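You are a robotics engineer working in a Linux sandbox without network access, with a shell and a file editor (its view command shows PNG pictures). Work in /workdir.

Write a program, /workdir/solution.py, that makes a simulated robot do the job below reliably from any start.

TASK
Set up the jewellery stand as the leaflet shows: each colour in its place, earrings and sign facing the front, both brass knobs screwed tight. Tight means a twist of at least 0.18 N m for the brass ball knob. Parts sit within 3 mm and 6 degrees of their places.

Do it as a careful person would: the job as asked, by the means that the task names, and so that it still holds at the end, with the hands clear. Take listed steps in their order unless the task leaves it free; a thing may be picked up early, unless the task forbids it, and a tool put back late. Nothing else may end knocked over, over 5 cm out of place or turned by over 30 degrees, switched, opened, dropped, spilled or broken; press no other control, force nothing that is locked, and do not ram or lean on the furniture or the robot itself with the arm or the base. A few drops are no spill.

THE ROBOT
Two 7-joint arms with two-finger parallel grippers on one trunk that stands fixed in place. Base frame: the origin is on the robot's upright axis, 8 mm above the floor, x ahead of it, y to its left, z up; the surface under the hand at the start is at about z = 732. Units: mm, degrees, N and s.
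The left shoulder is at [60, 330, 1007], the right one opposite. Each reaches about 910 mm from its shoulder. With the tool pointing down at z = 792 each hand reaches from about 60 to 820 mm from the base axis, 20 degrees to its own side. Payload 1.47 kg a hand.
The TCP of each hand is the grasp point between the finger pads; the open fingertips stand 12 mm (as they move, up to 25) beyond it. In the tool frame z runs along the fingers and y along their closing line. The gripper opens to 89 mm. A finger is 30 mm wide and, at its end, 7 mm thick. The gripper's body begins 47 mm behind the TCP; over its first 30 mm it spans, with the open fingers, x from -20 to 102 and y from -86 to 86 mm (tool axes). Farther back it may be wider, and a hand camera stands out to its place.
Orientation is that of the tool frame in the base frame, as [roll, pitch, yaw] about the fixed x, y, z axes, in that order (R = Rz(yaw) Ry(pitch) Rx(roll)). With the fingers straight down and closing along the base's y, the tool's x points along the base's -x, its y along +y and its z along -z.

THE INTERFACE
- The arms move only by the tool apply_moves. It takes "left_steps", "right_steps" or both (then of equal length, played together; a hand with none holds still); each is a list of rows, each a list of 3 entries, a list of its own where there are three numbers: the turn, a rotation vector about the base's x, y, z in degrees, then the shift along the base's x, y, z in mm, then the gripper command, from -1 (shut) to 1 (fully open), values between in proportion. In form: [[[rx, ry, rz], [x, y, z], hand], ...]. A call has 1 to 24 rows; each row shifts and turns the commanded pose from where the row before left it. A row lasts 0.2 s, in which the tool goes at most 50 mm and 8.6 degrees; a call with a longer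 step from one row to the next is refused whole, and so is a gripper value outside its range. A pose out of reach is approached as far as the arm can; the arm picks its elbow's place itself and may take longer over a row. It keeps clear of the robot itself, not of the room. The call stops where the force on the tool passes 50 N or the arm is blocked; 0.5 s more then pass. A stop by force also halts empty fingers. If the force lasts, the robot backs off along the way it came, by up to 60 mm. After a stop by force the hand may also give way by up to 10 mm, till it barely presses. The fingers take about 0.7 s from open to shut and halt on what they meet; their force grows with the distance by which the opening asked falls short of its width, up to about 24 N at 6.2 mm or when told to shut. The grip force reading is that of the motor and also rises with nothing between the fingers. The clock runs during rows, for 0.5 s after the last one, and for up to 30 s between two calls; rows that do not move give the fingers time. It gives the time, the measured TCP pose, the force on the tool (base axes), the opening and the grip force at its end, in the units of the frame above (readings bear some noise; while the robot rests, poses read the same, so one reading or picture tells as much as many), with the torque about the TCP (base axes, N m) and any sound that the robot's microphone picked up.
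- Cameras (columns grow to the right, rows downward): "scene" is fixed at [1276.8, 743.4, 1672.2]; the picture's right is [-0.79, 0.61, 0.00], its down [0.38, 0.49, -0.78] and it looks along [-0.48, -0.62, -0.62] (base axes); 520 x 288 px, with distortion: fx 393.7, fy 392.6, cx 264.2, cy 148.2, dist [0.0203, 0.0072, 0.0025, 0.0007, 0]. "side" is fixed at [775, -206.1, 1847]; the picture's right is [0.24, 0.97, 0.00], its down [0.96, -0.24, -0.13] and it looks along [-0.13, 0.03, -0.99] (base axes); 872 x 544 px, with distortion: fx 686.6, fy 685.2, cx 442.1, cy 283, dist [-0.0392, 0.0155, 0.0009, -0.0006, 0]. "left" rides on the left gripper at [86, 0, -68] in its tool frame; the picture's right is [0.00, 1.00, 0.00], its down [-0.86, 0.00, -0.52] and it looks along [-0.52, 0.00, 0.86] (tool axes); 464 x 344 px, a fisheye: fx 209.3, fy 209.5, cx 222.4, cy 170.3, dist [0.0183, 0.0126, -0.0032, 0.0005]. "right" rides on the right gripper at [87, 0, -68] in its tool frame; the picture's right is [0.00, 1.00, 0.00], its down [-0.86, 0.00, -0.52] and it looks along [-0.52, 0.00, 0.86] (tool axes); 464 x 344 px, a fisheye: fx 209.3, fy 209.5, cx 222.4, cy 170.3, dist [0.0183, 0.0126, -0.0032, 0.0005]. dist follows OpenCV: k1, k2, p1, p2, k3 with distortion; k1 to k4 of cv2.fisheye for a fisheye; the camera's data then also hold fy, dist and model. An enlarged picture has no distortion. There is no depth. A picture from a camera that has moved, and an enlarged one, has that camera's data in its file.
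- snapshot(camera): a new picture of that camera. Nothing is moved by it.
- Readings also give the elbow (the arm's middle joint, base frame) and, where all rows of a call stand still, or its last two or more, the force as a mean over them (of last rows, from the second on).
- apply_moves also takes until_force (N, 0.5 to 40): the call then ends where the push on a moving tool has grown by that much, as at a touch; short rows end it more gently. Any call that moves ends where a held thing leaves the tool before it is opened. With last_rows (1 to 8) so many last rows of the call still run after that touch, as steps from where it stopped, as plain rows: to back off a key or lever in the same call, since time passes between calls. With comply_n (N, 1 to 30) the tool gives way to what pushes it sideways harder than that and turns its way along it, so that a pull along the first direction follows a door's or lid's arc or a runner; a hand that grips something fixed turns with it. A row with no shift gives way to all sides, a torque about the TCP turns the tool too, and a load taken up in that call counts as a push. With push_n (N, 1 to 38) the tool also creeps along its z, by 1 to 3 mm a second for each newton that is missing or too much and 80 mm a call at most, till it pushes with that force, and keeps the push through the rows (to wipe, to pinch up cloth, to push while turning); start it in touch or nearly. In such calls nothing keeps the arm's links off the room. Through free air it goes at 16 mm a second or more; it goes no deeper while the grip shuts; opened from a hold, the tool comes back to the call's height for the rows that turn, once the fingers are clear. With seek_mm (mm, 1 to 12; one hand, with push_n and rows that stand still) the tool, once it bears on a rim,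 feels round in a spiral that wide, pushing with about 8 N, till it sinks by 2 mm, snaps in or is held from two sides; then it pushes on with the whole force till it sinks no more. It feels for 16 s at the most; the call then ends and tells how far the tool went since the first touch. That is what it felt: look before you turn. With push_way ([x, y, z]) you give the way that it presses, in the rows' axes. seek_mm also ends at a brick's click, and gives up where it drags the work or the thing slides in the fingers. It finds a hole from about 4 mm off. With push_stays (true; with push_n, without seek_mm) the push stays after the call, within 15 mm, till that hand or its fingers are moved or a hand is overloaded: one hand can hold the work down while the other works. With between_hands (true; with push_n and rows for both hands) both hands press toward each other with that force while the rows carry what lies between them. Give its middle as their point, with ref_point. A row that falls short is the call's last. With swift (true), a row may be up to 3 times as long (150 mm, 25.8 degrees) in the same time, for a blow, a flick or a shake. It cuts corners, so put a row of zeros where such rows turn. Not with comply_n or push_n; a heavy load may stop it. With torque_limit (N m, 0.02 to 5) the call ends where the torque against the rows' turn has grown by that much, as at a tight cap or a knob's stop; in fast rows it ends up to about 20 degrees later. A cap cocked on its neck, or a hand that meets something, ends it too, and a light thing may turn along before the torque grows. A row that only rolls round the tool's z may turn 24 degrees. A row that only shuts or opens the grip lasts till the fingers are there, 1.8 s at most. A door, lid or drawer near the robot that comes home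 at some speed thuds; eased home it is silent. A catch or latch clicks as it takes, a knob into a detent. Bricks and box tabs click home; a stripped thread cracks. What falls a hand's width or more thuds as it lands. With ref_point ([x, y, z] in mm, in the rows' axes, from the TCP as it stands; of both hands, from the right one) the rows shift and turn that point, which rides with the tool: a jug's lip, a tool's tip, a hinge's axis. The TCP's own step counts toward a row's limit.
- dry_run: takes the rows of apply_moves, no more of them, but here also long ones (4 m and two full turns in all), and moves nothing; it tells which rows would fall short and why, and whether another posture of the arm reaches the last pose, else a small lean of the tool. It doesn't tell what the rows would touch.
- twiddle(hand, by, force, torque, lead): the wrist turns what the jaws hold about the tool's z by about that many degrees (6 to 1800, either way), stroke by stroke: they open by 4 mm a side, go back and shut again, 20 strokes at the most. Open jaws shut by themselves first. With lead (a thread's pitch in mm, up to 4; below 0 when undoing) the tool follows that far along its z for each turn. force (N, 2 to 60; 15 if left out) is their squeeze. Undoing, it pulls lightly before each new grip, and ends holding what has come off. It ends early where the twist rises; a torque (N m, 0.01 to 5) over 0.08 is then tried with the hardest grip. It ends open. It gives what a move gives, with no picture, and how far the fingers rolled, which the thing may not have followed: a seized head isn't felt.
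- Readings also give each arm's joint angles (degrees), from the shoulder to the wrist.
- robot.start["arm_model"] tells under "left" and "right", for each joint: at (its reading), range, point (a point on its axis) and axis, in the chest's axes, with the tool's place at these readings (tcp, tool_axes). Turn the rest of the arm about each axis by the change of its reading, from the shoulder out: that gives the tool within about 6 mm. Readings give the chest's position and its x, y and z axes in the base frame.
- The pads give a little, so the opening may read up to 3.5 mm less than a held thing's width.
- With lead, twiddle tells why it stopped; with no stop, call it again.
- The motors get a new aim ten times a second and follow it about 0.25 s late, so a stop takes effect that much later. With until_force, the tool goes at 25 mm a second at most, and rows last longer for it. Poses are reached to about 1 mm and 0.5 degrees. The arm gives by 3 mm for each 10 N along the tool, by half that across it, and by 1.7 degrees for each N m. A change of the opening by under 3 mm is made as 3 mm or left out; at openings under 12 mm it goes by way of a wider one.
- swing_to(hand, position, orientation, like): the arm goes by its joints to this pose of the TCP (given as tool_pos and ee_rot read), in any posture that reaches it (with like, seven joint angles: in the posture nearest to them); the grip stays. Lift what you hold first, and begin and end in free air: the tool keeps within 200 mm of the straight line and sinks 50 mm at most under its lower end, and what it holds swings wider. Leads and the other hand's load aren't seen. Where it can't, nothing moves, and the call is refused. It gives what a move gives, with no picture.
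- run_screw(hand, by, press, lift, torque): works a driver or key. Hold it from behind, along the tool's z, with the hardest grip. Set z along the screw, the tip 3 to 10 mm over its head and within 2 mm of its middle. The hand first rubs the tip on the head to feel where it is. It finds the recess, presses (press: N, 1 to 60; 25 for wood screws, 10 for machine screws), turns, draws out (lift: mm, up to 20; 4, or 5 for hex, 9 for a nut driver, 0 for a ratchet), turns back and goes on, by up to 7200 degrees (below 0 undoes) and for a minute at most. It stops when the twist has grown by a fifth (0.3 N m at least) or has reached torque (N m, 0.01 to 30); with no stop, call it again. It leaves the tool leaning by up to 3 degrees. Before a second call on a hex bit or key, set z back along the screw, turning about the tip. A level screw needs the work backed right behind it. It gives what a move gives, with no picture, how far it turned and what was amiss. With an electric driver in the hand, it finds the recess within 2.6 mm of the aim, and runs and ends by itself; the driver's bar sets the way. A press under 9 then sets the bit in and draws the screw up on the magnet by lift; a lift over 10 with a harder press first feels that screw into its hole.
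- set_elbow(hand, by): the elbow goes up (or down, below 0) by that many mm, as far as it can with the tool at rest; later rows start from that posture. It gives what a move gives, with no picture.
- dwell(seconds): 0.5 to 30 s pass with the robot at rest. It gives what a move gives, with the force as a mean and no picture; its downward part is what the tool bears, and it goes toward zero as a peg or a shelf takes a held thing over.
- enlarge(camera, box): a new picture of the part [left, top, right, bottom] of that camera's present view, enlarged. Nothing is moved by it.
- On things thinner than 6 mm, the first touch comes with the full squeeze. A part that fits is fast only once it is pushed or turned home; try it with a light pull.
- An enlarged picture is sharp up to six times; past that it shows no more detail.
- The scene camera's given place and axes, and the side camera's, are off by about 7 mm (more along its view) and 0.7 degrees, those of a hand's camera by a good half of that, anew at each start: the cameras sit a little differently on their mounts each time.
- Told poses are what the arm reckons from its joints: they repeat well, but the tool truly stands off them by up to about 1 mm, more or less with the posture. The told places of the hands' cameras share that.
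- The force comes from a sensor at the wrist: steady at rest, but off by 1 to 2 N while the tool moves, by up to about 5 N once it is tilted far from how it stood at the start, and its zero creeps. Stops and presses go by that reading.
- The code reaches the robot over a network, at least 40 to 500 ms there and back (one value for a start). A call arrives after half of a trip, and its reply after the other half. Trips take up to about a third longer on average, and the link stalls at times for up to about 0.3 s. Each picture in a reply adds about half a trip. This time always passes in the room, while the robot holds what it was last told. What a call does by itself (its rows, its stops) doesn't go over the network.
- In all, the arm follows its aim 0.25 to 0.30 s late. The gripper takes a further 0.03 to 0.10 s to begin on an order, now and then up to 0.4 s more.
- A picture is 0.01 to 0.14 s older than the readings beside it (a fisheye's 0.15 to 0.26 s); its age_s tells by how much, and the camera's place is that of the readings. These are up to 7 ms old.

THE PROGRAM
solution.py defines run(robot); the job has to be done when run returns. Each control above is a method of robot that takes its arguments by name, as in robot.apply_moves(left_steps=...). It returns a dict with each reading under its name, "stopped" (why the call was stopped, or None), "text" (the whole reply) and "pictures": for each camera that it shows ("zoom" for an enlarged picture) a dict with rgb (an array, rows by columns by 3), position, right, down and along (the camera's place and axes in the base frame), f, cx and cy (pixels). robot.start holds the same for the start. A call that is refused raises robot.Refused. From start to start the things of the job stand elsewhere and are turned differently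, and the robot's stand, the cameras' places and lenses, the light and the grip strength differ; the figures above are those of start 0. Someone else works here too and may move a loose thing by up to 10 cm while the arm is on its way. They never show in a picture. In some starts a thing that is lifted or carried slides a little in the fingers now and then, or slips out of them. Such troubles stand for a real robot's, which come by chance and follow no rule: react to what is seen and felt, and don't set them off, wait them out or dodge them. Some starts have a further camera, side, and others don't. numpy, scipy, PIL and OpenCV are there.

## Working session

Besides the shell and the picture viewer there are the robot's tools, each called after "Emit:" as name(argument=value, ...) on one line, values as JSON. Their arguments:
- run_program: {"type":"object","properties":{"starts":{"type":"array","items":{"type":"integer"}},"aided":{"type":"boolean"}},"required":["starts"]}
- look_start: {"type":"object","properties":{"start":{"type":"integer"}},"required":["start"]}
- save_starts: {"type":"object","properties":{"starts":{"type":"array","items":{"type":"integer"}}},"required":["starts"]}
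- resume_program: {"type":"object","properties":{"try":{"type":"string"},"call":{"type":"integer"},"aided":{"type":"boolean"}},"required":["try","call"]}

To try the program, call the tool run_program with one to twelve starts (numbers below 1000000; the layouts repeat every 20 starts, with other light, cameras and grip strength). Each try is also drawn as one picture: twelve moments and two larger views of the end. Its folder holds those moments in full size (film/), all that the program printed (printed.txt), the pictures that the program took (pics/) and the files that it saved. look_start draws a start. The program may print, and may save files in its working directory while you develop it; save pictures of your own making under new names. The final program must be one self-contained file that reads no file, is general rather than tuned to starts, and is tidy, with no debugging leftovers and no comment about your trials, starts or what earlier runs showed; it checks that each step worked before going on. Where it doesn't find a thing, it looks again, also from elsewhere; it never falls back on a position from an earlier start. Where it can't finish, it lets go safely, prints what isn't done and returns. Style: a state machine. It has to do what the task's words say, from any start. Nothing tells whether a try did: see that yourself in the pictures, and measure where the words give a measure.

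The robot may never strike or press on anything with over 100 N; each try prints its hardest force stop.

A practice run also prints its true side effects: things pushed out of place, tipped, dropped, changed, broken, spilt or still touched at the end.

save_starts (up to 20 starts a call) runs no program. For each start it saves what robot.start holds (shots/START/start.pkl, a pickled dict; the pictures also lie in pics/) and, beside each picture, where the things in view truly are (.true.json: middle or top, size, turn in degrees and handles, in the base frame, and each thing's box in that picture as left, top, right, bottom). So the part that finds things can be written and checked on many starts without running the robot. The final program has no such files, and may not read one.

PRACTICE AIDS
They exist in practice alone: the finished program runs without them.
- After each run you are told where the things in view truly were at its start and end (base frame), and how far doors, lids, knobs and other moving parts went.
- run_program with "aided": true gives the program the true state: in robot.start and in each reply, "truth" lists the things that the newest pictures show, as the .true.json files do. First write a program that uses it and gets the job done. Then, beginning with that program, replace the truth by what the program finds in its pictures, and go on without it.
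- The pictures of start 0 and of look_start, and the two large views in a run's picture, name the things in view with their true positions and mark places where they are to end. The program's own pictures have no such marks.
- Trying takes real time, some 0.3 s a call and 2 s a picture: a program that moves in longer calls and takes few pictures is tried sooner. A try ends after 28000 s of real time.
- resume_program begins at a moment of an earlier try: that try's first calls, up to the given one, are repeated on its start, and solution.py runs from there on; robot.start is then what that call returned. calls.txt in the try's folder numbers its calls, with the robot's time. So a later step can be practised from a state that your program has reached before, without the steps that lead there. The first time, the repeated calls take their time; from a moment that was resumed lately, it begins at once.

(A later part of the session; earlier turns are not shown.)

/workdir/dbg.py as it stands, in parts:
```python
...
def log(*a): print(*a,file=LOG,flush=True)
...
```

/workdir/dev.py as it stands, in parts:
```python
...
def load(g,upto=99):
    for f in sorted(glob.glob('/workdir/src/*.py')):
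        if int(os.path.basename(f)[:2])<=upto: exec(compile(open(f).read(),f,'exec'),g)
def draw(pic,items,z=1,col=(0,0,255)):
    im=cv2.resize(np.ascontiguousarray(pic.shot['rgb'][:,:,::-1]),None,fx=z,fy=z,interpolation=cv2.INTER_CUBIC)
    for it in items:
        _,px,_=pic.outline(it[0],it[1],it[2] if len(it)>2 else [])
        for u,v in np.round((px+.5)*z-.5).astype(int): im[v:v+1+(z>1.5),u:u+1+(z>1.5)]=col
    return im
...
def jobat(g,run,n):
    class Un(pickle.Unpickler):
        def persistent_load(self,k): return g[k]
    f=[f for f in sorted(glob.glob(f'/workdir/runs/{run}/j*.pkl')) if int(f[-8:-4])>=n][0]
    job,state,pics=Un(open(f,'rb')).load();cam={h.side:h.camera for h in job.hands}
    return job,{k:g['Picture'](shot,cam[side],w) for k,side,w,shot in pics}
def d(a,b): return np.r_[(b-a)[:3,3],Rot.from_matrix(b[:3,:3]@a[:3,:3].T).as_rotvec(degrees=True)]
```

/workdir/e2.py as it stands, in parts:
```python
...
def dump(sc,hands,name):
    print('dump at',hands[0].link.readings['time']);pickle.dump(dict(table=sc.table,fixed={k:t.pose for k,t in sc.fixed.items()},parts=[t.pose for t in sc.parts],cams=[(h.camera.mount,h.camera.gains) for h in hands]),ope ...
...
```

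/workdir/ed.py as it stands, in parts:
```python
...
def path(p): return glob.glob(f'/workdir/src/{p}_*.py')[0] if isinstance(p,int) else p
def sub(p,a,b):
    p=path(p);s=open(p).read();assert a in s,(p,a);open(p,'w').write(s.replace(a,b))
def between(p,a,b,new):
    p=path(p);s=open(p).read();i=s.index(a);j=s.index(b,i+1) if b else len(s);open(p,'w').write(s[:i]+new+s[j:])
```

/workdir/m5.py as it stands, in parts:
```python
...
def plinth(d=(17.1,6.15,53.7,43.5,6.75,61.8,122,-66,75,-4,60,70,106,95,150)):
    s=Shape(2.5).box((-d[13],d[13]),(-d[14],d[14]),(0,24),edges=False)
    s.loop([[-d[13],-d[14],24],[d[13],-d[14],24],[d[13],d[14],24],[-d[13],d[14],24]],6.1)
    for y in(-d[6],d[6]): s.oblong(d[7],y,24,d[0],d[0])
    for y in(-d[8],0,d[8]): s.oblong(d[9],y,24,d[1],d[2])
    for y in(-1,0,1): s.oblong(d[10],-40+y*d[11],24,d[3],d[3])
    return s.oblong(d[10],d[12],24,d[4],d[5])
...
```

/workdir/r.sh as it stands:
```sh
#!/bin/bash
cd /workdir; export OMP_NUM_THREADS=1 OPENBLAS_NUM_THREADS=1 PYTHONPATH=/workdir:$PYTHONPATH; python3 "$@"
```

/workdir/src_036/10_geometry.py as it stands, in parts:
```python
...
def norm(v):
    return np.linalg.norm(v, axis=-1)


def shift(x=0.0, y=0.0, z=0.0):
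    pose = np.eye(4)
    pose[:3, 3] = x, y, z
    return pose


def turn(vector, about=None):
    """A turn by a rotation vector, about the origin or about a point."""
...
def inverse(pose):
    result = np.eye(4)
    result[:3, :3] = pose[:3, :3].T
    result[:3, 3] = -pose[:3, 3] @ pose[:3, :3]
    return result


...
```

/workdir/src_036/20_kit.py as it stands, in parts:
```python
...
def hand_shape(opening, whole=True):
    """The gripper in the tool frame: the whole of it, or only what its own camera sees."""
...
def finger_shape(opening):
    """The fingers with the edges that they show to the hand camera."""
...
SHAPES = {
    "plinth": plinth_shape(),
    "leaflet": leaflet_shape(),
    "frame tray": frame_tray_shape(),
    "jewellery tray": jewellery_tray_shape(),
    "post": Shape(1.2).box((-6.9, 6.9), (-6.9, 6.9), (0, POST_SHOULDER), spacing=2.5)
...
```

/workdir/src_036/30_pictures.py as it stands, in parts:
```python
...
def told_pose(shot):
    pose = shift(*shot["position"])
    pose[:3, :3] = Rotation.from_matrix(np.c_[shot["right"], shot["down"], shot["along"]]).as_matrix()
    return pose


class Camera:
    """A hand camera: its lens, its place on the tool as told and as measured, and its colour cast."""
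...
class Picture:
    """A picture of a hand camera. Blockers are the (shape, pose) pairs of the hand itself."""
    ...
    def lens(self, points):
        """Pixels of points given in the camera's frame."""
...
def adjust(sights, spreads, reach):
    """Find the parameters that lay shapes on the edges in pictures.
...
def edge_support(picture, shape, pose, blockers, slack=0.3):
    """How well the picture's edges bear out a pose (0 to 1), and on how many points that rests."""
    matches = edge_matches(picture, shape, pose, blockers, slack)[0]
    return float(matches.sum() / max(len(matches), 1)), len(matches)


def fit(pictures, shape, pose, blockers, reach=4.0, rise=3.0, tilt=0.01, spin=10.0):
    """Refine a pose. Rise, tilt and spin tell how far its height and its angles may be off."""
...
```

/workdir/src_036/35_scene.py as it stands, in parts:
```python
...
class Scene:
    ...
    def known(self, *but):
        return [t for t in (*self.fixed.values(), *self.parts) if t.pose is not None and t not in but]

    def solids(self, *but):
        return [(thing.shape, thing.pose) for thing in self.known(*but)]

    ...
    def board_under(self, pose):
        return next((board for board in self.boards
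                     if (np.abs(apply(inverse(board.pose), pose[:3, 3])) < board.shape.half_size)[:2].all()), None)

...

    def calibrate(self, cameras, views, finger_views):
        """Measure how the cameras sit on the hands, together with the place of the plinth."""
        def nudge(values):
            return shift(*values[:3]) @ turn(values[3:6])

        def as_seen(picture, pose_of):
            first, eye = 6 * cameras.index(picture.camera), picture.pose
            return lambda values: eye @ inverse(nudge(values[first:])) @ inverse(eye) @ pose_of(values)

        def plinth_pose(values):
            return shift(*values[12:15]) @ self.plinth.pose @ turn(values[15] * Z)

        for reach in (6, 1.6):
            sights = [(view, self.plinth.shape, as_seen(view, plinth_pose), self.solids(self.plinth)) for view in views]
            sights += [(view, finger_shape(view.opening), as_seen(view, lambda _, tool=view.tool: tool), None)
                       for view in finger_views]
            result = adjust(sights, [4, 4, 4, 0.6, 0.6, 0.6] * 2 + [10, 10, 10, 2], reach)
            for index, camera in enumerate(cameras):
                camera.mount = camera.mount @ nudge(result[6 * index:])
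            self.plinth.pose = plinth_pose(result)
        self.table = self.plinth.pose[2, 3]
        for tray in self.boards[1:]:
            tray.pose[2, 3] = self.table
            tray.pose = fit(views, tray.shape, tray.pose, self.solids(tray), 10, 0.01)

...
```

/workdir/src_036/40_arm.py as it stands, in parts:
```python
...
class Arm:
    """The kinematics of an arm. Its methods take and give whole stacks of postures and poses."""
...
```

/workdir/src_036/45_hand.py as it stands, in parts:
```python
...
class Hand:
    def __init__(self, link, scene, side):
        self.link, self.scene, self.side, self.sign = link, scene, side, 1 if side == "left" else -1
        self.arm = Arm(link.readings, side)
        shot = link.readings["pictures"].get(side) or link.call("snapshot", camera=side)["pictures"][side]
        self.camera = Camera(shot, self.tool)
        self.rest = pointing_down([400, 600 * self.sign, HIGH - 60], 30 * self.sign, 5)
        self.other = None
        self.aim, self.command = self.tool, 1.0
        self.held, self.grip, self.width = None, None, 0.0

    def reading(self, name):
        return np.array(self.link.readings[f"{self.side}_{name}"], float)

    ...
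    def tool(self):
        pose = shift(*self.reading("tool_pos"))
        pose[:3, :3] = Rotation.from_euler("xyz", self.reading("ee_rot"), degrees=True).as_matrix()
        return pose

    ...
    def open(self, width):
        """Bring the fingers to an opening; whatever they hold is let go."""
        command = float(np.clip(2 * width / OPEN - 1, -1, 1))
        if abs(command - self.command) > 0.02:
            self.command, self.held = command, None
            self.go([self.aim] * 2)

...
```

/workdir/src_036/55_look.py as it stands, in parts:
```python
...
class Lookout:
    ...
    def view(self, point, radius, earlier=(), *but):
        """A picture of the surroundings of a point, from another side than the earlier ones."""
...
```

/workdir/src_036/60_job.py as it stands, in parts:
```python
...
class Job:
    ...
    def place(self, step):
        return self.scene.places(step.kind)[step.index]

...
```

View /workdir/v/a.png

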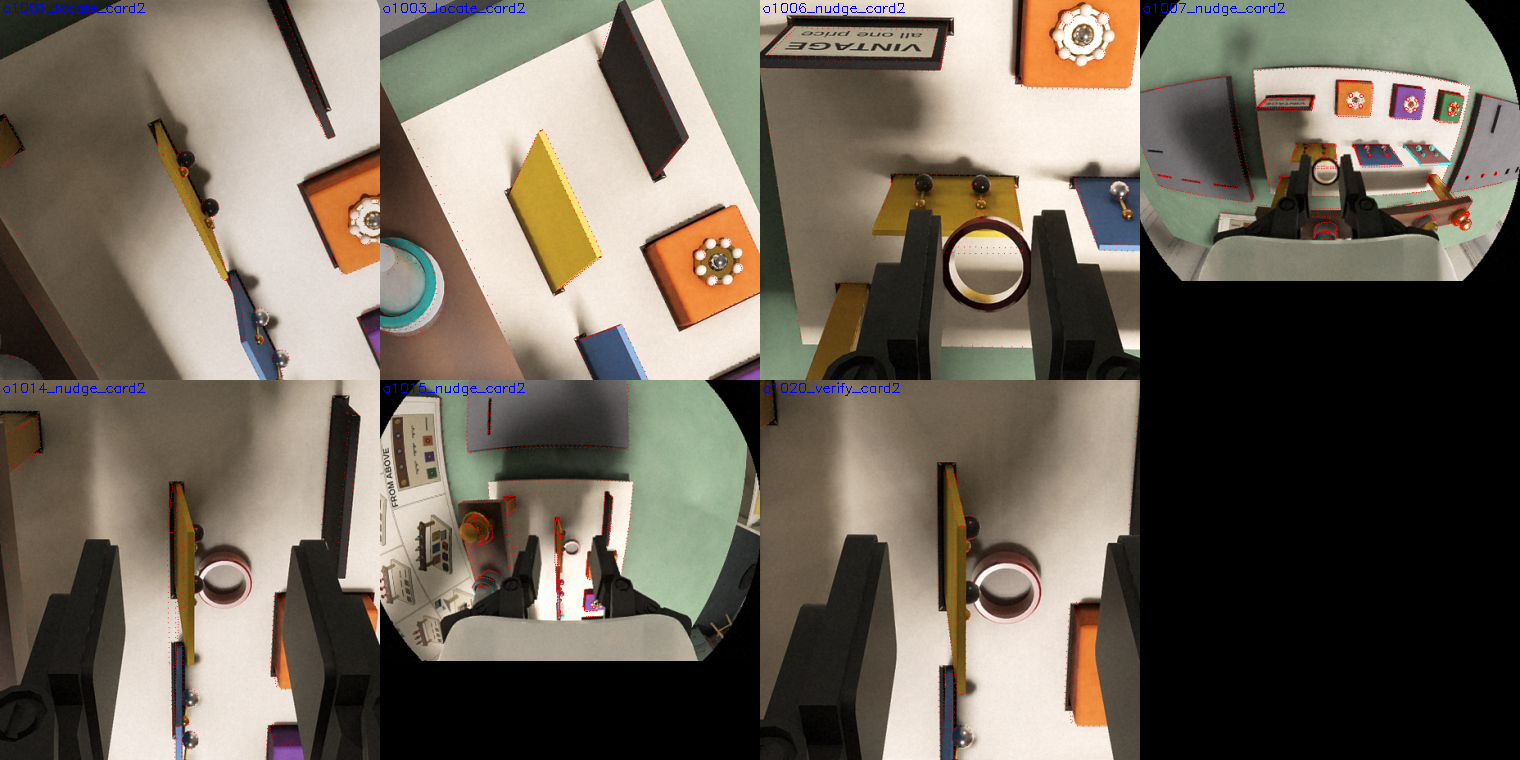

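```bash
cd /workdir && sed -n '/^1020 verify/,/^1045 recover/p' runs/036_start78/log.txt | cut -c1-130; python3 - <<'E'
import re,glob,numpy as np
big=[];n=0
for f in sorted(glob.glob('runs/03[56]_*/log.txt')):
    L=open(f).read().split('\n')
    for i,l in enumerate(L):
        m=re.match(r'\s+fit anchor (\w+ ?\w*) \[(.*?)\] sup \[(.*?)\]',l)
        if m:
            v=np.array(m[2].split(),float);s=np.array(m[3].split(),float);n+=1
            if np.linalg.norm(v[:3])>3 or s.max()<60 or abs(v[5])>.7: print(f[5:16],next(x.split()[:2] for x in L[i:] if x[:1].isdigit()),m[1],v[[0,1,2,5]],s)
print(n)
E
grep -v '^   fit\|press' runs/036_start75/log.txt | sed -n '/seat_knob1/,/verify_knob0 True/p' | cut -c1-130 | head -24
```

```text
1020 verify_card2 False [ 3.  -0.4 -1.5] [ 0.3  5.9 -0.1] lean 6.0 [('pink', 1), ('blue', 1), ('yell', 6)] 0s
   fit anchor plinth [ 0.6 -0.1 -0.3 -0.   0.   0. ] sup [82. 87.] free [-0.1 -0.   0.  -0.1  0.3  0. ]
   fit anchor plinth [-0.1  1.7  3.   0.   0.  -0. ] sup [68. 80.] free [-0.1 -0.1  0.1  0.1  0.4 -0. ]
1036 nudge_card2 right lean 14 from 5.6 balance -1.7 w 39.6 3s
   fit find_in yellow card 0.79 [ 1.   0.9 -0.6 -0.7 -6.6 -0. ]
1037 verify_card2 False [-2.8  1.1 -0.3] [-0.2 -6.6 -0. ] lean -5.8 [('pink', 1), ('blue', 1), ('yell', 6)] 0s
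   fit anchor plinth [ 0.1  3.   4.4  0.   0.  -0.2] sup [62. 78.] free [-0.2  0.1  0.2  0.6  0.7 -0.2]
1044 nudge_card2 right lean 14 from -5.8 balance -0.8 w 39.6 2s
   fit find_in yellow card 0.49 [ 0.7  1.9 -0.8  0.2 -7.1 -0.8]
1045 verify_card2 False [-3.5  1.4 -0.3] [ 0.7 -7.1 -0.8] lean -5.7 [('pink', 1), ('blue', 1), ('yell', 6)] 0s
1045 nudge_card2 SETBACK no hand has room to straighten the yellow card
1045 recover_card2 0s
035_start62 ['639', 'set_down_pad0'] frame tray [-0.4  0.6 -0.  -0.8] [69. 51.]
036_start78 ['662', 'seat_ring0'] plinth [-0.  -1.8 -3.2 -0.2] [ 0. 95.]
036_start78 ['742', 'seat_card0'] plinth [0.1 2.  3.2 0.1] [79. 91.]
036_start78 ['781', 'seat_card2'] plinth [-0.2 -1.8 -2.9 -0.2] [82. 84.]
036_start78 ['819', 'seat_pad0'] plinth [ 0.4  2.1  2.8 -0.1] [81. 89.]
036_start78 ['839', 'seat_pad1'] plinth [-0.6 -1.9 -2.4  0.1] [88. 86.]
036_start78 ['877', 'seat_pad1'] plinth [-0.1  2.3  2.5 -0. ] [81. 93.]
036_start78 ['915', 'seat_pad2'] plinth [ 0.2 -2.2 -2.8  0.1] [74. 84.]
036_start78 ['944', 'inspect_sign0'] plinth [-0.7  2.6  3.2 -0. ] [73. 84.]
036_start78 ['1036', 'nudge_card2'] plinth [-0.1  1.7  3.  -0. ] [68. 80.]
036_start78 ['1044', 'nudge_card2'] plinth [ 0.1  3.   4.4 -0.2] [62. 78.]
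338
192 seat_knob1 RELEASE [ 1.   0.6  5.1 -0.1 -0.1 -0.1] [-1.1 -0.3  5.3] 0s
195 verify_knob1 False [-0.3 -1.2  5.3] [-0.3 -0.3 30. ] lean -0.8 [('pink', 1), ('blue', 1), ('yell', 1)] 0s
200 mount_knob1 left 15 lean 0 2s
248 screw_knob1 SETBACK the knob turns without getting tight
249 recover_knob1 0s
254 locate_knob1 gold knob [620.8 156.1 855.2] tilt 0 [ 0.1  1.  -5.3] 1s
258 mount_knob1 left 15 lean 0 1s
   call 260 apply_moves stopped in row 12 (left hand): the torque grew by the amount asked; the commanded pose is now the measured
273 tighten_knob1 VERIFY 245.00000000000045 0s
274 verify_knob1 True [ 0.4 -0.8 -0.9] [0.1 0.1 0. ] lean 0.9 [('pink', 1), ('blue', 1), ('yell', 1)] 0s
280 locate_knob0 gold knob [ 592.6 -453.   746.3] tilt 0 [-0.  -0.1  0. ] 2s
280 plan_knob0 right cost 0.0  goal lean 0/0 tilt 0 41 41 1s
286 grasp_knob0 25.6 28.1 [-0.8  0.  -1.2] 0s
   regrip False [-0.1  0.2 -0.2 -0.3  0.  -0. ] sup 0.76
291 seat_knob0 RELEASE [ 1.4  0.4  5.9  0.1 -0.4  0.3] [-0.7  0.   5.4] 0s
294 verify_knob0 False [-0.7  0.1  5.9] [-0.1 -0.1 15.1] lean -1.4 [('pink', 1), ('blue', 1), ('yell', 1)] 0s
298 mount_knob0 right 15 lean 0 2s
   call 320 apply_moves stopped in row 12 (right hand): the torque grew by the amount asked; the commanded pose is now the measure
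338 tighten_knob0 SCREW 1870.0000000000064 0s
   call 344 apply_moves stopped in row 6 (right hand): the torque grew by the amount asked; the commanded pose is now the measured
351 tighten_knob0 VERIFY 2282.5000000000077 0s
352 verify_knob0 True [0.7 0.4 0. ] [-0.1  0.3 -0. ] lean 1.8 [('pink', 1), ('blue', 1), ('yell', 1)] 0s
```

```bash
cd /workdir && cat src/30_pictures.py
```

```text
# ---------------------------------------------------------------------------
# Pictures, and fitting shapes to their edges
# ---------------------------------------------------------------------------


def told_pose(shot):
    pose = shift(*shot["position"])
    pose[:3, :3] = Rotation.from_matrix(np.c_[shot["right"], shot["down"], shot["along"]]).as_matrix()
    return pose


class Camera:
    """A hand camera: its lens, its place on the tool as told and as measured, and its colour cast."""

    def __init__(self, shot, tool):
        self.told = inverse(tool) @ told_pose(shot)
        self.mount = self.told.copy()
        self.gains = np.ones(3, np.float32)
        self.wide = Picture(shot, self)


class Picture:
    """A picture of a hand camera. Blockers are the (shape, pose) pairs of the hand itself."""

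    def __init__(self, shot, camera, opening=OPEN):
        self.camera, self.opening, self.aim = camera, opening, np.eye(4)
        self.tool = told_pose(shot) @ inverse(camera.told)
        self.blockers = [(hand_shape(round(opening), False), self.tool)]
        self.develop(shot)

    def develop(self, shot):
        self.shot, self.tints = shot, {}
        self.rgb = cv2.GaussianBlur(np.asarray(shot["rgb"], np.float32), (0, 0), 0.7)
        self.size = np.array(self.rgb.shape[1::-1])
        self.slopes = [cv2.Sobel(self.rgb, -1, dx, 1 - dx, scale=1 / 8) for dx in (1, 0)]
        lit = (self.rgb.min(2) > 8) & (self.rgb.max(2) < 250)
        self.grain = max(0.3, float(np.median(norm(self.slopes[0])[lit])) if lit.any() else 0)

    @property
    def pose(self):
        return self.tool @ self.camera.mount @ self.aim

    @property
    def eye(self):
        return self.pose[:3, 3]

    def lens(self, points):
        """Pixels of points given in the camera's frame."""
        shot = self.shot
        if shot.get("model") == "fisheye":
            off_axis = np.maximum(norm(points[..., :2]), 1e-9)
            theta = np.arctan2(off_axis, points[..., 2])
            scale = theta * np.polyval([*shot["dist"][::-1], 1], np.minimum(theta, 1.6) ** 2) / off_axis
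        else:
            scale = 1 / np.maximum(points[..., 2], 1.0)
        return points[..., :2] * scale[..., None] * [shot["f"], shot.get("fy", shot["f"])] + [shot["cx"], shot["cy"]]

    def project(self, points):
        return self.lens(apply(inverse(self.pose), points))

    def covers(self, pixels, border=3):
        inside = ((pixels >= border) & (pixels <= self.size - 1 - border)).all(-1)
        if self.shot.get("model") == "fisheye":
            inside &= norm(pixels - [self.shot["cx"], self.shot["cy"]]) < 1.08 * self.shot["f"]
        return inside

    def ray(self, pixel):
        shot = self.shot
        flat = (np.asarray(pixel, float) - [shot["cx"], shot["cy"]]) / [shot["f"], shot.get("fy", shot["f"])]
        if shot.get("model") == "fisheye":
            theta = np.linspace(0, 1.5, 200)
            bent = theta * np.polyval([*shot["dist"][::-1], 1], theta ** 2)
            flat = unit(flat) * np.tan(np.interp(norm(flat), bent, theta))[..., None]
        return unit(np.insert(flat, 2, 1, axis=-1)) @ self.pose[:3, :3].T

    def at_height(self, ray, z):
        return self.eye + ray * (z - self.eye[2]) / min(ray[2], -0.05)

    def scale(self, point):
        """Pixels for each mm at a point."""
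        across = unit(np.cross(point - self.eye, self.pose[:3, 1]))
        return max(0.05, float(norm(self.project(point + across) - self.project(point))))

    def free(self, points, blockers):
        """Which of the points are in the picture and hidden by nothing."""
        seen = self.covers(self.project(points))
        if not seen.any():
            return seen
        eye, middle = self.eye, points.mean(0)
        spread, line = norm(points - middle).max(), unit(middle - eye)
        for grown, group in ((1.0, self.blockers), (-0.5, blockers)):
            for shape, pose in group:
                if norm(np.cross(apply(pose, shape.middle) - eye, line)) < 1.3 * spread + shape.radius:
                    back = inverse(pose)
                    seen[seen] = ~shape.hides(apply(back, points[seen]), apply(back, eye), grown)
        return seen

    def outline(self, shape, pose, blockers):
        """The visible edge points of a shape: in its own frame, as pixels, and their normals."""
        to_camera = inverse(self.pose) @ pose
        eye = inverse(to_camera)[:3, 3]
        points, tangents = shape.edges(eye)
        seen = ~shape.hides(points, eye, -0.12) & (np.abs((unit(points - eye) * tangents).sum(1)) < 0.97)
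        points, tangents = points[seen], tangents[seen]
        if blockers is None:
            seen = self.covers(self.lens(apply(to_camera, points)))
        else:
            seen = self.free(apply(pose, points), blockers)
        points, tangents = points[seen], tangents[seen]
        pixels = self.lens(apply(to_camera, points))
        along = unit(self.lens(apply(to_camera, points + 0.1 * tangents)) - pixels)
        return points, pixels, along[:, ::-1] * [1, -1]

    def silhouette(self, shape, pose, border):
        """A mask of the pixels that a shape covers, and the pixel at the mask's upper left corner."""
        pieces = [self.project(apply(pose, corners)) for corners in shape.corners]
        corner = np.floor(np.clip(np.vstack(pieces).min(0), -self.size, self.size)).astype(int) - border
        size = np.clip(np.vstack(pieces).max(0), corner, 2 * self.size).astype(int) + border + 2 - corner
        mask = np.zeros(size[::-1], np.uint8)
        for pixels in pieces:
            cv2.fillConvexPoly(mask, cv2.convexHull(np.int32(8 * np.clip(pixels - corner, -1e4, 1e4))), 1, shift=3)
        return mask, corner

    def tint(self, colour):
        """How well each pixel matches a colour (0 to 1)."""
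        if colour not in self.tints:
            hue, saturation, value = cv2.split(cv2.cvtColor(self.rgb * self.camera.gains, cv2.COLOR_RGB2HSV))
            saturation = saturation * np.clip((254 - self.rgb.min(2)) / 20, 0, 1)
            wanted, tolerance, least, most = COLOURS[colour]
            match = np.clip(2.5 - 2 * np.abs((hue - wanted + 180) % 360 - 180) / tolerance, 0, 1)
            match *= np.clip(0.5 + np.minimum(saturation - least, most - saturation) / 0.07, 0, 1)
            if colour == "black":
                match *= np.clip(2.5 - 4 * value / np.median(value), 0, 1)
            self.tints[colour] = match.astype(np.float32)
        return self.tints[colour]

    def from_above(self, middle, half, cell):
        """The picture redrawn on the level plane round a point, with pixels of cell mm."""
        result, count = copy.copy(self), int(half / cell)
        looking_down = shift(*self.eye) @ turn(180 * X)
        result.aim = inverse(self.pose) @ looking_down
        x, y, height = apply(inverse(looking_down), middle) / cell
        rows, columns = cell * np.mgrid[-count:count + 1, -count:count + 1]
        points = middle + np.dstack([columns, -rows, 0 * rows])
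        smooth = cv2.GaussianBlur(np.float32(self.shot["rgb"]), (0, 0), max(0.1, 0.35 * cell * self.scale(middle)))
        result.develop({"rgb": sample(smooth, self.project(points)), "f": height, "cx": count - x, "cy": count - y})
        coarse = points[::4, ::4]
        seen = np.float32(self.free(coarse.reshape(-1, 3), [])).reshape(coarse.shape[:2])
        return result, cv2.erode(cv2.resize(seen, tuple(result.size)), np.ones((5, 5)))

    def edges_near(self, pixels, normals, reach):
        """Offsets along the normals at which the picture has edges, and how clear each is (0 to 1)."""
        steps = np.arange(-np.ceil(reach) - 1, np.ceil(reach) + 2)
        spots = pixels[:, None] + steps[None, :, None] * normals[:, None]
        slope_u, slope_v, colour = (sample(image, spots) for image in (*self.slopes, self.rgb))
        nu, nv = normals[:, 0, None, None], normals[:, 1, None, None]
        across, along = norm(slope_u * nu + slope_v * nv), norm(slope_v * nu - slope_u * nv)
        before, here, after = across[:, :-2], across[:, 1:-1], across[:, 2:]
        peak = (here >= before) & (here > after) & (here > 2.5 * self.grain) & (here > 1.7 * along[:, 1:-1])
        offsets = steps[1:-1] + np.clip(0.5 * (before - after) / np.minimum(before + after - 2 * here, -1e-6), -1, 1)
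        faint = 2.5 * self.grain + 0.012 * norm(colour[:, 1:-1])
        return offsets, peak * here / (here + faint)


def sample(image, pixels):
    return cv2.remap(image, np.clip(pixels, -1e4, 1e4).astype(np.float32), None, cv2.INTER_LINEAR,
                     borderMode=cv2.BORDER_REPLICATE)


def adjust(sights, spreads, reach):
    """Find the parameters that lay shapes on the edges in pictures.

    Each sight is (picture, shape, pose as a function of the parameters, blockers). The parameters
    start at zero and are believed to lie within their spreads; edges are sought within reach mm.
    """
    spreads = np.asarray(spreads, float)
    values = np.zeros(len(spreads))
    nudges = 0.01 * np.eye(len(spreads))
    for width in [w for w in (16, 10, 6, 4, 2.5, 1.6, 1.0, 0.6) if w <= reach] + [0.4]:
        matches = []
        for picture, shape, pose_of, blockers in sights:
            pose = pose_of(values)
            points, pixels, normals = picture.outline(shape, pose, blockers)
            if len(points):
                span = max(1.5, width * picture.scale(apply(pose, points.mean(0))))
                offsets, clear = picture.edges_near(pixels, normals, min(span, 60))
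                matches.append((picture, pose_of, points, pixels, normals, span, offsets, clear))
        for narrowing in (0.6, 0.45, 0.35):
            matrix, vector = np.diag(spreads ** -2), -values * spreads ** -2
            for picture, pose_of, points, pixels, normals, span, offsets, clear in matches:
                to_camera = inverse(picture.pose)
                poses = np.array([to_camera @ pose_of(v) for v in (values, *(values + nudges))])
                seen = picture.lens(points @ poses[:, :3, :3].transpose(0, 2, 1) + poses[:, None, :3, 3])
                moved = ((seen - pixels) * normals).sum(2)
                gaps = offsets - moved[0][:, None]
                trust = clear * np.exp(-0.5 * (gaps / (narrowing * span)) ** 2)
                best = np.arange(len(points)), trust.argmax(1)
                slopes = (moved[1:] - moved[0]) / 0.01
                weighted = slopes * trust[best] / max(1.0, 0.5 * span) ** 2
                matrix += weighted @ slopes.T
                vector += weighted @ gaps[best]
            values += np.linalg.solve(matrix, vector)
    return values


def edge_matches(picture, shape, pose, blockers, slack=0.3):
    """How well the picture bears out each visible edge point of a shape (0 to 1), and the edge's normal there."""
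    points, pixels, normals = picture.outline(shape, pose, blockers)
    if not len(points):
        return np.zeros(0), normals
    span = max(0.8, slack * picture.scale(apply(pose, points.mean(0))))
    offsets, clear = picture.edges_near(pixels, normals, 2.5 * span)
    return (np.minimum(1.4 * clear, 1) * np.exp(-0.5 * (offsets / span) ** 2)).max(1), normals


def edge_support(picture, shape, pose, blockers, slack=0.3):
    """How well the picture's edges bear out a pose (0 to 1), and on how many points that rests."""
    matches = edge_matches(picture, shape, pose, blockers, slack)[0]
    return float(matches.sum() / max(len(matches), 1)), len(matches)


def fit(pictures, shape, pose, blockers, reach=4.0, rise=3.0, tilt=0.01, spin=10.0):
    """Refine a pose. Rise, tilt and spin tell how far its height and its angles may be off."""
    middle = apply(pose, shape.middle)

    def pose_of(values):
        return shift(*values[:3]) @ turn(values[3:], middle) @ pose

    sights = [(picture, shape, pose_of, blockers) for picture in pictures]
    return pose_of(adjust(sights, [2 * reach, 2 * reach, rise, tilt, tilt, spin], reach))


def likeness(picture, shape, colour, pose, blockers):
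    """How well a picture shows a thing at a pose (0 to 1), and how much the picture can tell about it."""
    support, count = edge_support(picture, shape, pose, blockers, 0.4)
    mask, corner = picture.silhouette(shape, pose, 1)
    pixels = np.argwhere(mask)[::max(1, int(mask.sum()) // 150), ::-1] + corner
    if count < 8 or not len(pixels):
        return 0.0, 0.0
    back, middle = inverse(pose), apply(pose, shape.middle)
    depths = norm(middle - picture.eye) + np.linspace(-1, 1, 15) * shape.radius
    along = picture.eye + picture.ray(pixels)[:, None] * depths[:, None]
    inside = np.maximum(shape.distance(apply(back, along).reshape(-1, 3)), 0).reshape(len(pixels), -1)
    seen = picture.free(along[np.arange(len(pixels)), inside.argmin(1)] + 1.5 * Z, blockers)
    if not seen.any():
        return 0.0, 0.0
    where = tuple(pixels[seen, ::-1].T)
    glare = picture.rgb[where].min(1) > 225
    score = support * min(1.0, 0.2 + 1.5 * np.maximum(picture.tint(colour)[where], 0.4 * glare).mean())
    trim = apply(pose, shape.trim[~shape.hides(shape.trim, apply(back, picture.eye), -0.12)])
    body = cv2.convexHull(np.float32(picture.project(apply(pose, shape.corners[0]))))
    trim = [pixel for pixel in picture.project(trim[picture.free(trim, blockers)])
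            if cv2.pointPolygonTest(body, tuple(pixel), True) > 2]
    if trim:
        score *= 1.12 - 0.24 * sample(picture.tint(colour), np.array([trim])).mean()
    return score, seen.mean() * min(3.0, picture.scale(middle))


class Finder:
    """Slides the outlines of shapes over a picture that has been redrawn from above."""

    BINS = 12

    def __init__(self, picture, middle, half, cell, blockers=()):
        self.view, seen = picture.from_above(middle, half, cell)
        self.cell, self.pad = cell, int(self.view.size[0])
        self.seen = np.pad(seen, self.pad)
        for shape, pose in blockers:
            mask, (left, top) = self.view.silhouette(shape, pose, 0)
            window = self.seen[top + self.pad:, left + self.pad:][:len(mask), :mask.shape[1]]
            window *= 1 - mask[:len(window), :window.shape[1]]
        (slope_u, slope_v), layers = self.view.slopes, []
        faint = 2.5 * self.view.grain + 0.02 * norm(self.view.rgb)
        for phase in np.arange(self.BINS) * np.pi / self.BINS:
            cosine, sine = np.float32([np.cos(phase), np.sin(phase)])
            across, along = norm(slope_u * cosine + slope_v * sine), norm(slope_v * cosine - slope_u * sine)
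            clear = cv2.GaussianBlur((across > 2.8 * along) * across ** 2 / (across ** 2 + faint ** 2), (0, 0), 0.6)
            layers.append(np.pad(clear, self.pad) * self.seen)
        self.edges = np.float32(layers)
        self.edges -= cv2.blur(self.edges.mean(0), (15, 15))
        self.tints = {}

    def tint(self, colour):
        if colour not in self.tints:
            self.tints[colour] = np.pad(self.view.tint(colour), self.pad) * self.seen
        return self.tints[colour]

    def spots(self, colour, apart, most):
        """The pixels round which there is most of a colour together with edges."""
        weight = cv2.GaussianBlur(self.tint(colour) * self.edges.max(0), (0, 0), 0.4 * apart / self.cell)
        weight, found = weight[self.pad:-self.pad, self.pad:-self.pad].copy(), []
        while len(found) < most and weight.max() > 0.02:
            found.append(np.unravel_index(weight.argmax(), weight.shape)[::-1])
            cv2.circle(weight, found[-1], int(apart / self.cell), 0, -1)
        return found

    def slide(self, shape, colour, pose, reach, blockers=None):
        """The best match within reach mm of a pose, and the line of sight on which the shape's middle then lies."""
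        _, pixels, normals = self.view.outline(shape, pose, blockers)
        span, rim = int(reach / self.cell), max(2, int(4 / self.cell))
        mask, corner = self.view.silhouette(shape, pose, rim)
        left, top = corner + self.pad - span
        patch = self.tint(colour)[max(top, 0):top + len(mask) + 2 * span, max(left, 0):left + mask.shape[1] + 2 * span]
        if len(pixels) < 8 or patch.shape != (len(mask) + 2 * span, mask.shape[1] + 2 * span):
            return 0.0, -Z
        bins = np.round(np.arctan2(normals[:, 1], normals[:, 0]) * self.BINS / np.pi).astype(int) % self.BINS
        scores = np.zeros((2 * span + 1,) * 2, np.float32)
        for layer, (u, v) in zip(bins, np.round(pixels).astype(int) + self.pad):
            scores += self.edges[layer, v - span:v + span + 1, u - span:u + span + 1]
        around = cv2.dilate(mask, np.ones((2 * rim + 1,) * 2)) - mask
        kernel = np.float32(mask / max(1, mask.sum()) - 0.5 * around / max(1, around.sum()))
        scores = scores / len(pixels) + 0.5 * cv2.matchTemplate(patch, kernel, cv2.TM_CCORR)
        moved = np.array(np.unravel_index(scores.argmax(), scores.shape)[::-1]) - span
        return float(scores.max()), self.view.ray(self.view.project(apply(pose, shape.middle)) + moved)
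```

```bash
cd /workdir && cat > m22.py <<'E'
from dev import *
load(globals())
run=sys.argv[1]
job,pics=jobat(globals(),run,1)
ims=[]
for n in (8,11,19,22):
    p=pics[n];p.shot=dict(p.shot,rgb=np.uint8(255*(p.shot['rgb']/255.)**.55))
    ims.append(draw(p,[(finger_shape(p.opening),p.tool,None)],1.5));print(n,p.opening,edge_support(p,finger_shape(p.opening),p.tool,None))
cv2.imwrite('v/a.png',np.vstack([np.hstack(ims[:2]),np.hstack(ims[2:])]))
E
./r.sh m22.py 036_start78
```

```text
8 44.4 (0.933016567694105, 179)
11 88.8 (0.6964567491807235, 184)
19 44.4 (0.9599077536448956, 184)
22 88.8 (0.910539854357418, 184)
```

View /workdir/v/a.png

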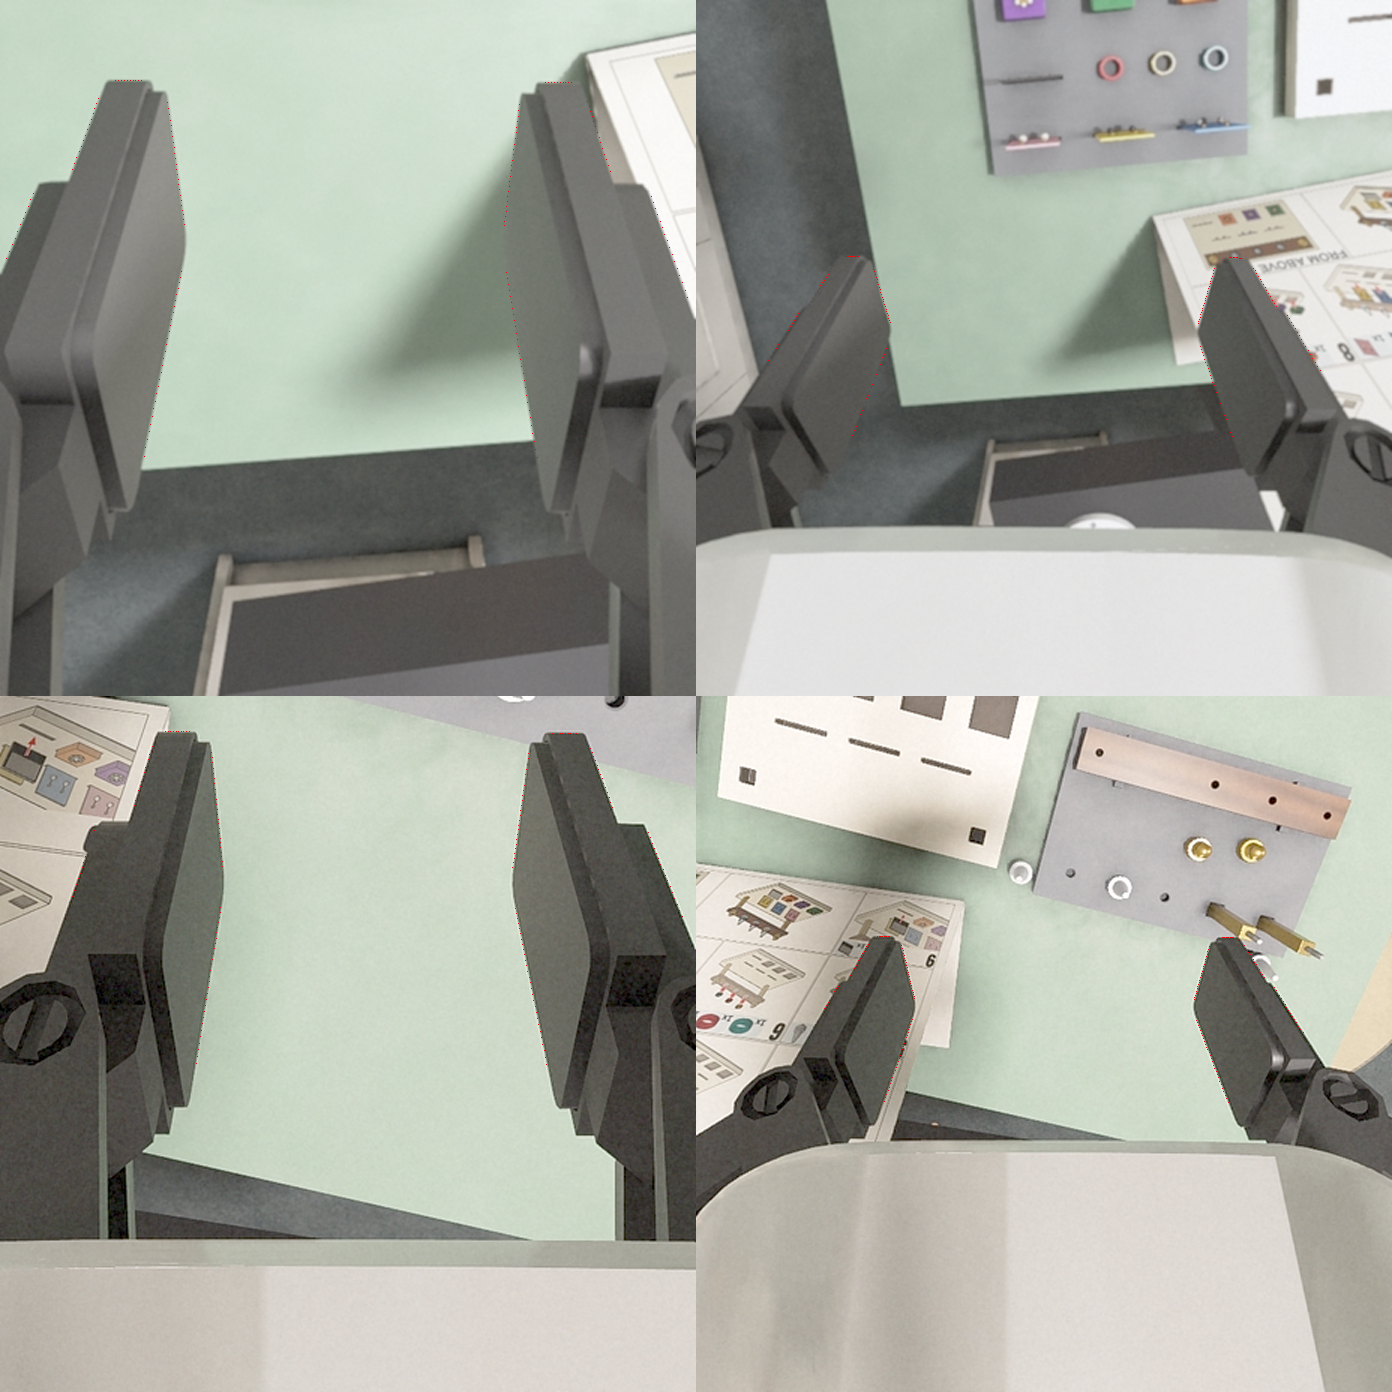

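```bash
cd /workdir
cat > m23.py <<'E'
# gather survey + plinth anchor pictures of the runs into data/anch_*.pkl
from dev import *
load(globals())
for run in sorted(glob.glob('runs/03[56]_start*'))[int(sys.argv[1])::2]:
    run=run[5:];O=sorted(glob.glob(f'runs/{run}/o*.png'))
    if len(O)<50: continue
    ns=sorted({int(os.path.basename(o)[1:5]) for o in O if '_align' in o or '_nudge' in o})
    pairs=[n for n in ns if n+1 in ns]
    job,pics=jobat(globals(),run,1);side=lambda p,job:[h.side for h in job.hands if h.camera is p.camera][0]
    S=lambda job:[(t.kind,t.pose) for t in job.scene.known()]
    out=dict(survey=[(n,side(p,job),p.opening,p.shot) for n,p in pics.items()],scene=S(job),cams={h.side:(h.camera.told,h.camera.mount) for h in job.hands},anch=[])
    for n in pairs:
        job,pics=jobat(globals(),run,n+1)
        if job.target is not None and job.scene.board_under(job.target) is not job.scene.plinth: continue
        out['anch'].append((n,side(pics[n],job),pics[n].opening,[pics[n].shot,pics[n+1].shot],S(job)))
    pickle.dump(out,open(f'data/anch_{run[-2:]}.pk','wb'));print(run,len(out['anch']),end='; ',flush=True)
E
./r.sh m23.py 0 & ./r.sh m23.py 1; wait
cat > m24.py <<'E'
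from dev import *
np.set_printoptions(precision=1)
for f in sorted(glob.glob('data/anch_*.pk')):
    D=pickle.load(open(f,'rb'));P=D['scene'][0][1];o=[]
    for s in('left','right'):
        v=np.array([d(P,a[4][0][1])[:3] for a in D['anch'] if a[1]==s]).reshape(-1,3)
        if len(v): o+=[s,len(v),np.median(v,0),v.std(0)]
    print(f[-5:-3],*o)
E
echo; ./r.sh m24.py
```

```text
035_start61 24; 035_start60 27; 035_start63 23; 035_start62 25; 035_start65 24; 035_start64 30; 035_start67 26; 035_start66 23; 036_start74 3; 036_start73 27; 036_start75 22; 036_start78 33; 036_start79 22; 
60 left 11 [0.2 1.1 0.3] [0.3 0.4 0.4] right 16 [ 0.5 -0.   0.6] [0.3 0.5 0.4]
61 left 15 [-0.4  0.4 -0.8] [0.2 0.3 0.3] right 9 [0.5 0.1 0.7] [0.3 0.3 0.3]
62 left 4 [-0.   1.3 -0. ] [0.1 0.2 0.2] right 21 [ 0.4  0.5 -0.3] [0.3 0.3 0.4]
63 left 14 [-0.1  0.9  0.1] [0.1 0.2 0.3] right 9 [-0.1  0.7 -0.5] [0.2 0.3 0.4]
64 left 19 [0.4 0.8 0.3] [0.3 0.3 0.6] right 11 [ 0.2  0.3 -0. ] [0.1 0.3 0.5]
65 left 12 [ 0.4  0.9 -0.6] [0.2 0.2 0.4] right 12 [0.3 0.3 0.3] [0.3 0.4 0.8]
66 left 13 [-0.1  1.5  0.8] [0.3 0.3 0.4] right 10 [-0.   0.5  0.1] [0.3 0.4 0.3]
67 left 12 [-0.1  0.8 -0.8] [0.2 0.2 0.3] right 14 [-0.1  0.2 -0.2] [0.2 0.2 0.3]
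73 left 17 [0.5 0.4 0.4] [0.1 0.1 0.3] right 10 [-0.   1.8 -0.6] [0.2 0.5 0.2]
74 left 1 [-0.   0.1  0.5] [0. 0. 0.] right 2 [-0.1  0.5  0.7] [0.  0.  0.1]
75 left 12 [ 0.5  0.9 -0.1] [0.2 0.2 0.4] right 10 [ 0.3  0.3 -0. ] [0.1 0.2 0.3]
78 left 11 [-0.  -1.7 -3.4] [0.1 0.6 0.8] right 22 [ 0.1  0.3 -0.5] [0.2 1.3 2. ]
79 left 12 [-0.6 -0.3 -0.5] [0.2 0.3 0.3] right 10 [-0.   0.2 -0.1] [0.1 0.2 0.3]
```

```bash
cd /workdir && cat > /tmp/e.py <<'E'
from ed import *
sub(30,'''    """A hand camera: its lens, its place on the tool as told and as measured, and its colour cast."""
''','''    """A hand camera: its place on the tool as told and as measured, its arm's bias, its colour cast and its lens."""
''')
sub(30,'''        self.mount = self.told.copy()
''','''        self.mount, self.bias = self.told.copy(), np.zeros(3)
''')
sub(30,'''    """A picture of a hand camera. Blockers are the (shape, pose) pairs of the hand itself."""
''','''    """A picture of a hand camera. Blockers are the (shape, pose) pairs of whatever may stand in its view."""
''')
sub(30,'''        self.tool = told_pose(shot) @ inverse(camera.told)
        self.blockers = [(hand_shape(round(opening), False), self.tool)]
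''','''        self.told_tool = told_pose(shot) @ inverse(camera.told)
''')
sub(30,'''    @property
    def pose(self):
''','''    @property
    def tool(self):
        return shift(*self.camera.bias) @ self.told_tool

    @property
    def pose(self):
''')
sub(30,'((1.0, self.blockers), (-0.5, blockers))','((1.0, [(hand_shape(round(self.opening), False), self.tool)]), (-0.5, blockers))')
sub(45,'pose = shift(*self.reading("tool_pos"))','pose = shift(*self.reading("tool_pos") + (self.camera.bias if self.camera else 0))')
sub(45,'''        self.arm = Arm(link.readings, side)
''','''        self.arm, self.camera = Arm(link.readings, side), None
''')
between(35,'    def calibrate(','        self.table = self.plinth.pose[2, 3]','''    def calibrate(self, cameras, views, finger_views):
        """Measure how the cameras sit on the hands and how far the arms disagree, together with the plinth's place."""
        def unpack(values):
            """The change of the plinth's pose, and for each camera those of its mount and its bias."""
            return shift(*values[:3]) @ turn(values[3] * Z, self.plinth.middle), {
                camera: (shift(*own[:3]) @ turn(own[3:6]), own[6:]) for camera, own in zip(cameras, values[4:].reshape(2, 9))}

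        def as_seen(view, values):
            """Where the plinth or the fingers would have to be to look the same without these changes."""
            change, of_cameras = unpack(values)
            (nudge, bias), eye = of_cameras[view.camera], view.pose
            pose = view.tool if view in finger_views else shift(*-bias) @ change @ self.plinth.pose
            return eye @ inverse(eye @ nudge) @ pose

        sights = [(view, self.plinth.shape, functools.partial(as_seen, view), self.solids(self.plinth)) for view in views]
        sights += [(view, finger_shape(view.opening), functools.partial(as_seen, view), None) for view in finger_views]
        for reach in (6, 1.6):
            change, of_cameras = unpack(adjust(sights, [10, 10, 10, 2, *np.repeat([4, 0.6, BS] * 2, 3)], reach))
            for camera, (nudge, bias) in of_cameras.items():
                camera.mount, camera.bias = camera.mount @ nudge, camera.bias + bias
            self.plinth.pose = change @ self.plinth.pose
''')
E
cat ed.py; PYTHONPATH=. python3 /tmp/e.py; sed -n '/def calibrate/,/def balance/p' src/35_scene.py | tail -12
cat > m24.py <<'E'
from dev import *
load(globals())
np.set_printoptions(precision=1)
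def world(D,S):
    sc=Scene();ts=[*sc.fixed.values(),*sc.parts]
    for k,p in S:
        next(t for t in ts if t.kind==k and t.pose is None).pose=p.copy()
    sc.table=D['scene'][0][1][2,3];return sc
def cameras(D):
    cams={}
    for s,(told,mount) in D['cams'].items():
        c=cams[s]=Camera.__new__(Camera);c.told,c.mount,c.bias,c.gains=told,mount.copy(),np.zeros(3),np.ones(3,np.float32)
    return cams
if __name__=='__main__':
 for f in sorted(glob.glob('data/anch_*.pk'))[int(sys.argv[1])::2]:
  D=pickle.load(open(f,'rb'))
  for BS in (0.001,float(sys.argv[2])):
    cams=cameras(D);sc=world(D,D['scene'][:4]);pics=[Picture(shot,cams[s],w) for n,s,w,shot in D['survey']]
    fv=[pics[i] for i in(0,1,4,5)];sc.calibrate(list(cams.values()),[p for p in pics if p not in fv],fv);P=sc.plinth.pose;o=[cams['left'].bias-cams['right'].bias]
    for s in('left','right'):
        v=[]
        for n,side,w,shots,S in [a for a in D['anch'] if a[1]==s][:12:2]:
            s2=world(D,S);ps=[Picture(x,cams[s],w) for x in shots]
            v.append(d(P,fit(ps,SHAPES['plinth'],P,s2.solids(s2.plinth),6,3,spin=2))[:3])
        o+=[s,np.median(v,0),'%.1f'%norm(np.std(v,0))]
    print(f[-5:-3],*o,flush=True)
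E
./r.sh m24.py 0 1 > o0.txt & ./r.sh m24.py 1 1 > o1.txt; wait; cat o0.txt o1.txt
```

```text
import glob
def path(p): return glob.glob(f'/workdir/src/{p}_*.py')[0] if isinstance(p,int) else p
def sub(p,a,b):
    p=path(p);s=open(p).read();assert a in s,(p,a);open(p,'w').write(s.replace(a,b))
def between(p,a,b,new):
    p=path(p);s=open(p).read();i=s.index(a);j=s.index(b,i+1) if b else len(s);open(p,'w').write(s[:i]+new+s[j:])
        sights += [(view, finger_shape(view.opening), functools.partial(as_seen, view), None) for view in finger_views]
        for reach in (6, 1.6):
            change, of_cameras = unpack(adjust(sights, [10, 10, 10, 2, *np.repeat([4, 0.6, BS] * 2, 3)], reach))
            for camera, (nudge, bias) in of_cameras.items():
                camera.mount, camera.bias = camera.mount @ nudge, camera.bias + bias
            self.plinth.pose = change @ self.plinth.pose
        self.table = self.plinth.pose[2, 3]
        for tray in self.boards[1:]:
            tray.pose[2, 3] = self.table
            tray.pose = fit(views, tray.shape, tray.pose, self.solids(tray), 10, 0.01)

    def balance_colours(self, picture):
60 [-0. -0.  0.] left [-0.   1.2  0.1] 0.5 right [0.5 0.  0.9] 0.6
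60 [-0.7 -1.5  0.7] left [-0.2  0.2  0.2] 0.3 right [0.8 0.4 0.6] 0.7
62 [ 0. -0. -0.] left [ 0.1  1.5 -0. ] 0.2 right [ 0.6  0.6 -0.3] 0.4
62 [ 0.1 -2.2 -2.1] left [ 0.  -0.6 -2. ] 0.2 right [ 0.5  0.7 -0.2] 0.4
64 [-0.  0. -0.] left [0.4 0.7 0.2] 0.7 right [ 0.2  0.2 -0.2] 0.5
64 [-0.1 -0.3 -1.3] left [ 0.3  0.3 -0.9] 0.7 right [ 0.2  0.2 -0. ] 0.4
66 [-0. -0. -0.] left [-0.1  1.5  0.8] 0.7 right [0.  0.4 0. ] 0.4
66 [-0.2 -1.4 -1.1] left [-0.1  0.4 -0.1] 0.7 right [0.1 0.8 0.3] 0.5
73 [-0. -0. -0.] left [0.5 0.4 0.2] 0.2 right [-0.   2.1 -0.7] 0.6
73 [-0.7 -0.3  0.1] left [0.5 0.4 0.2] 0.2 right [ 0.5  2.5 -0.7] 0.6
75 [ 0. -0. -0.] left [ 0.3  1.  -0.1] 0.5 right [ 0.4  0.3 -0.1] 0.3
75 [ 0.2 -0.8 -1.1] left [ 0.5  0.3 -1.1] 0.6 right [0.3 0.3 0. ] 0.3
79 [ 0.  0. -0.] left [-0.7 -0.1 -0.6] 0.5 right [ 0.1  0.2 -0.1] 0.2
79 [ 1.7 -0.6 -1.9] left [ 0.7 -0.7 -2. ] 0.6 right [-0.   0.1  0.1] 0.2
61 [ 0.  0. -0.] left [-0.3  0.4 -0.9] 0.5 right [0.5 0.1 0.7] 0.5
61 [ 0.8 -0.2 -0.6] left [ 0.1  0.2 -1.5] 0.5 right [0.4 0.1 0.7] 0.5
63 [-0.  0. -0.] left [-0.1  1.   0.1] 0.5 right [-0.1  0.7 -0.7] 0.5
63 [-0.3 -0.5 -1.5] left [-0.4  0.4 -1.1] 0.5 right [-0.1  0.7 -0.5] 0.5
65 [ 0. -0. -0.] left [ 0.4  1.  -0.8] 0.5 right [0.4 0.3 0.4] 0.8
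65 [ 0.7 -2.2 -2.8] left [ 0.7 -1.  -3.4] 0.5 right [0.4 0.3 0.4] 0.8
67 [-0. -0.  0.] left [ 0.1  0.8 -0.8] 0.4 right [ 0.1  0.2 -0.1] 0.4
67 [ 0.7 -2.3 -0.6] left [ 0.8 -1.  -1.5] 0.4 right [ 0.   0.5 -0.1] 0.4
74 [ 0. -0.  0.] left [-0.   0.1  0.5] 0.0 right [-0.1  0.5  0.6] 0.0
74 [ 0.2 -0.7  0.5] left [0.  0.  0.5] 0.0 right [-0.1  1.1  0.1] 0.0
78 [-0.  0. -0.] left [-0.1 -1.7 -3.3] 0.5 right [ 0.2  0.1 -0.5] 0.4
78 [-0.4  1.8  1.7] left [-0.4 -0.2 -1.6] 0.4 right [ 0.2  0.  -0.5] 0.4
```

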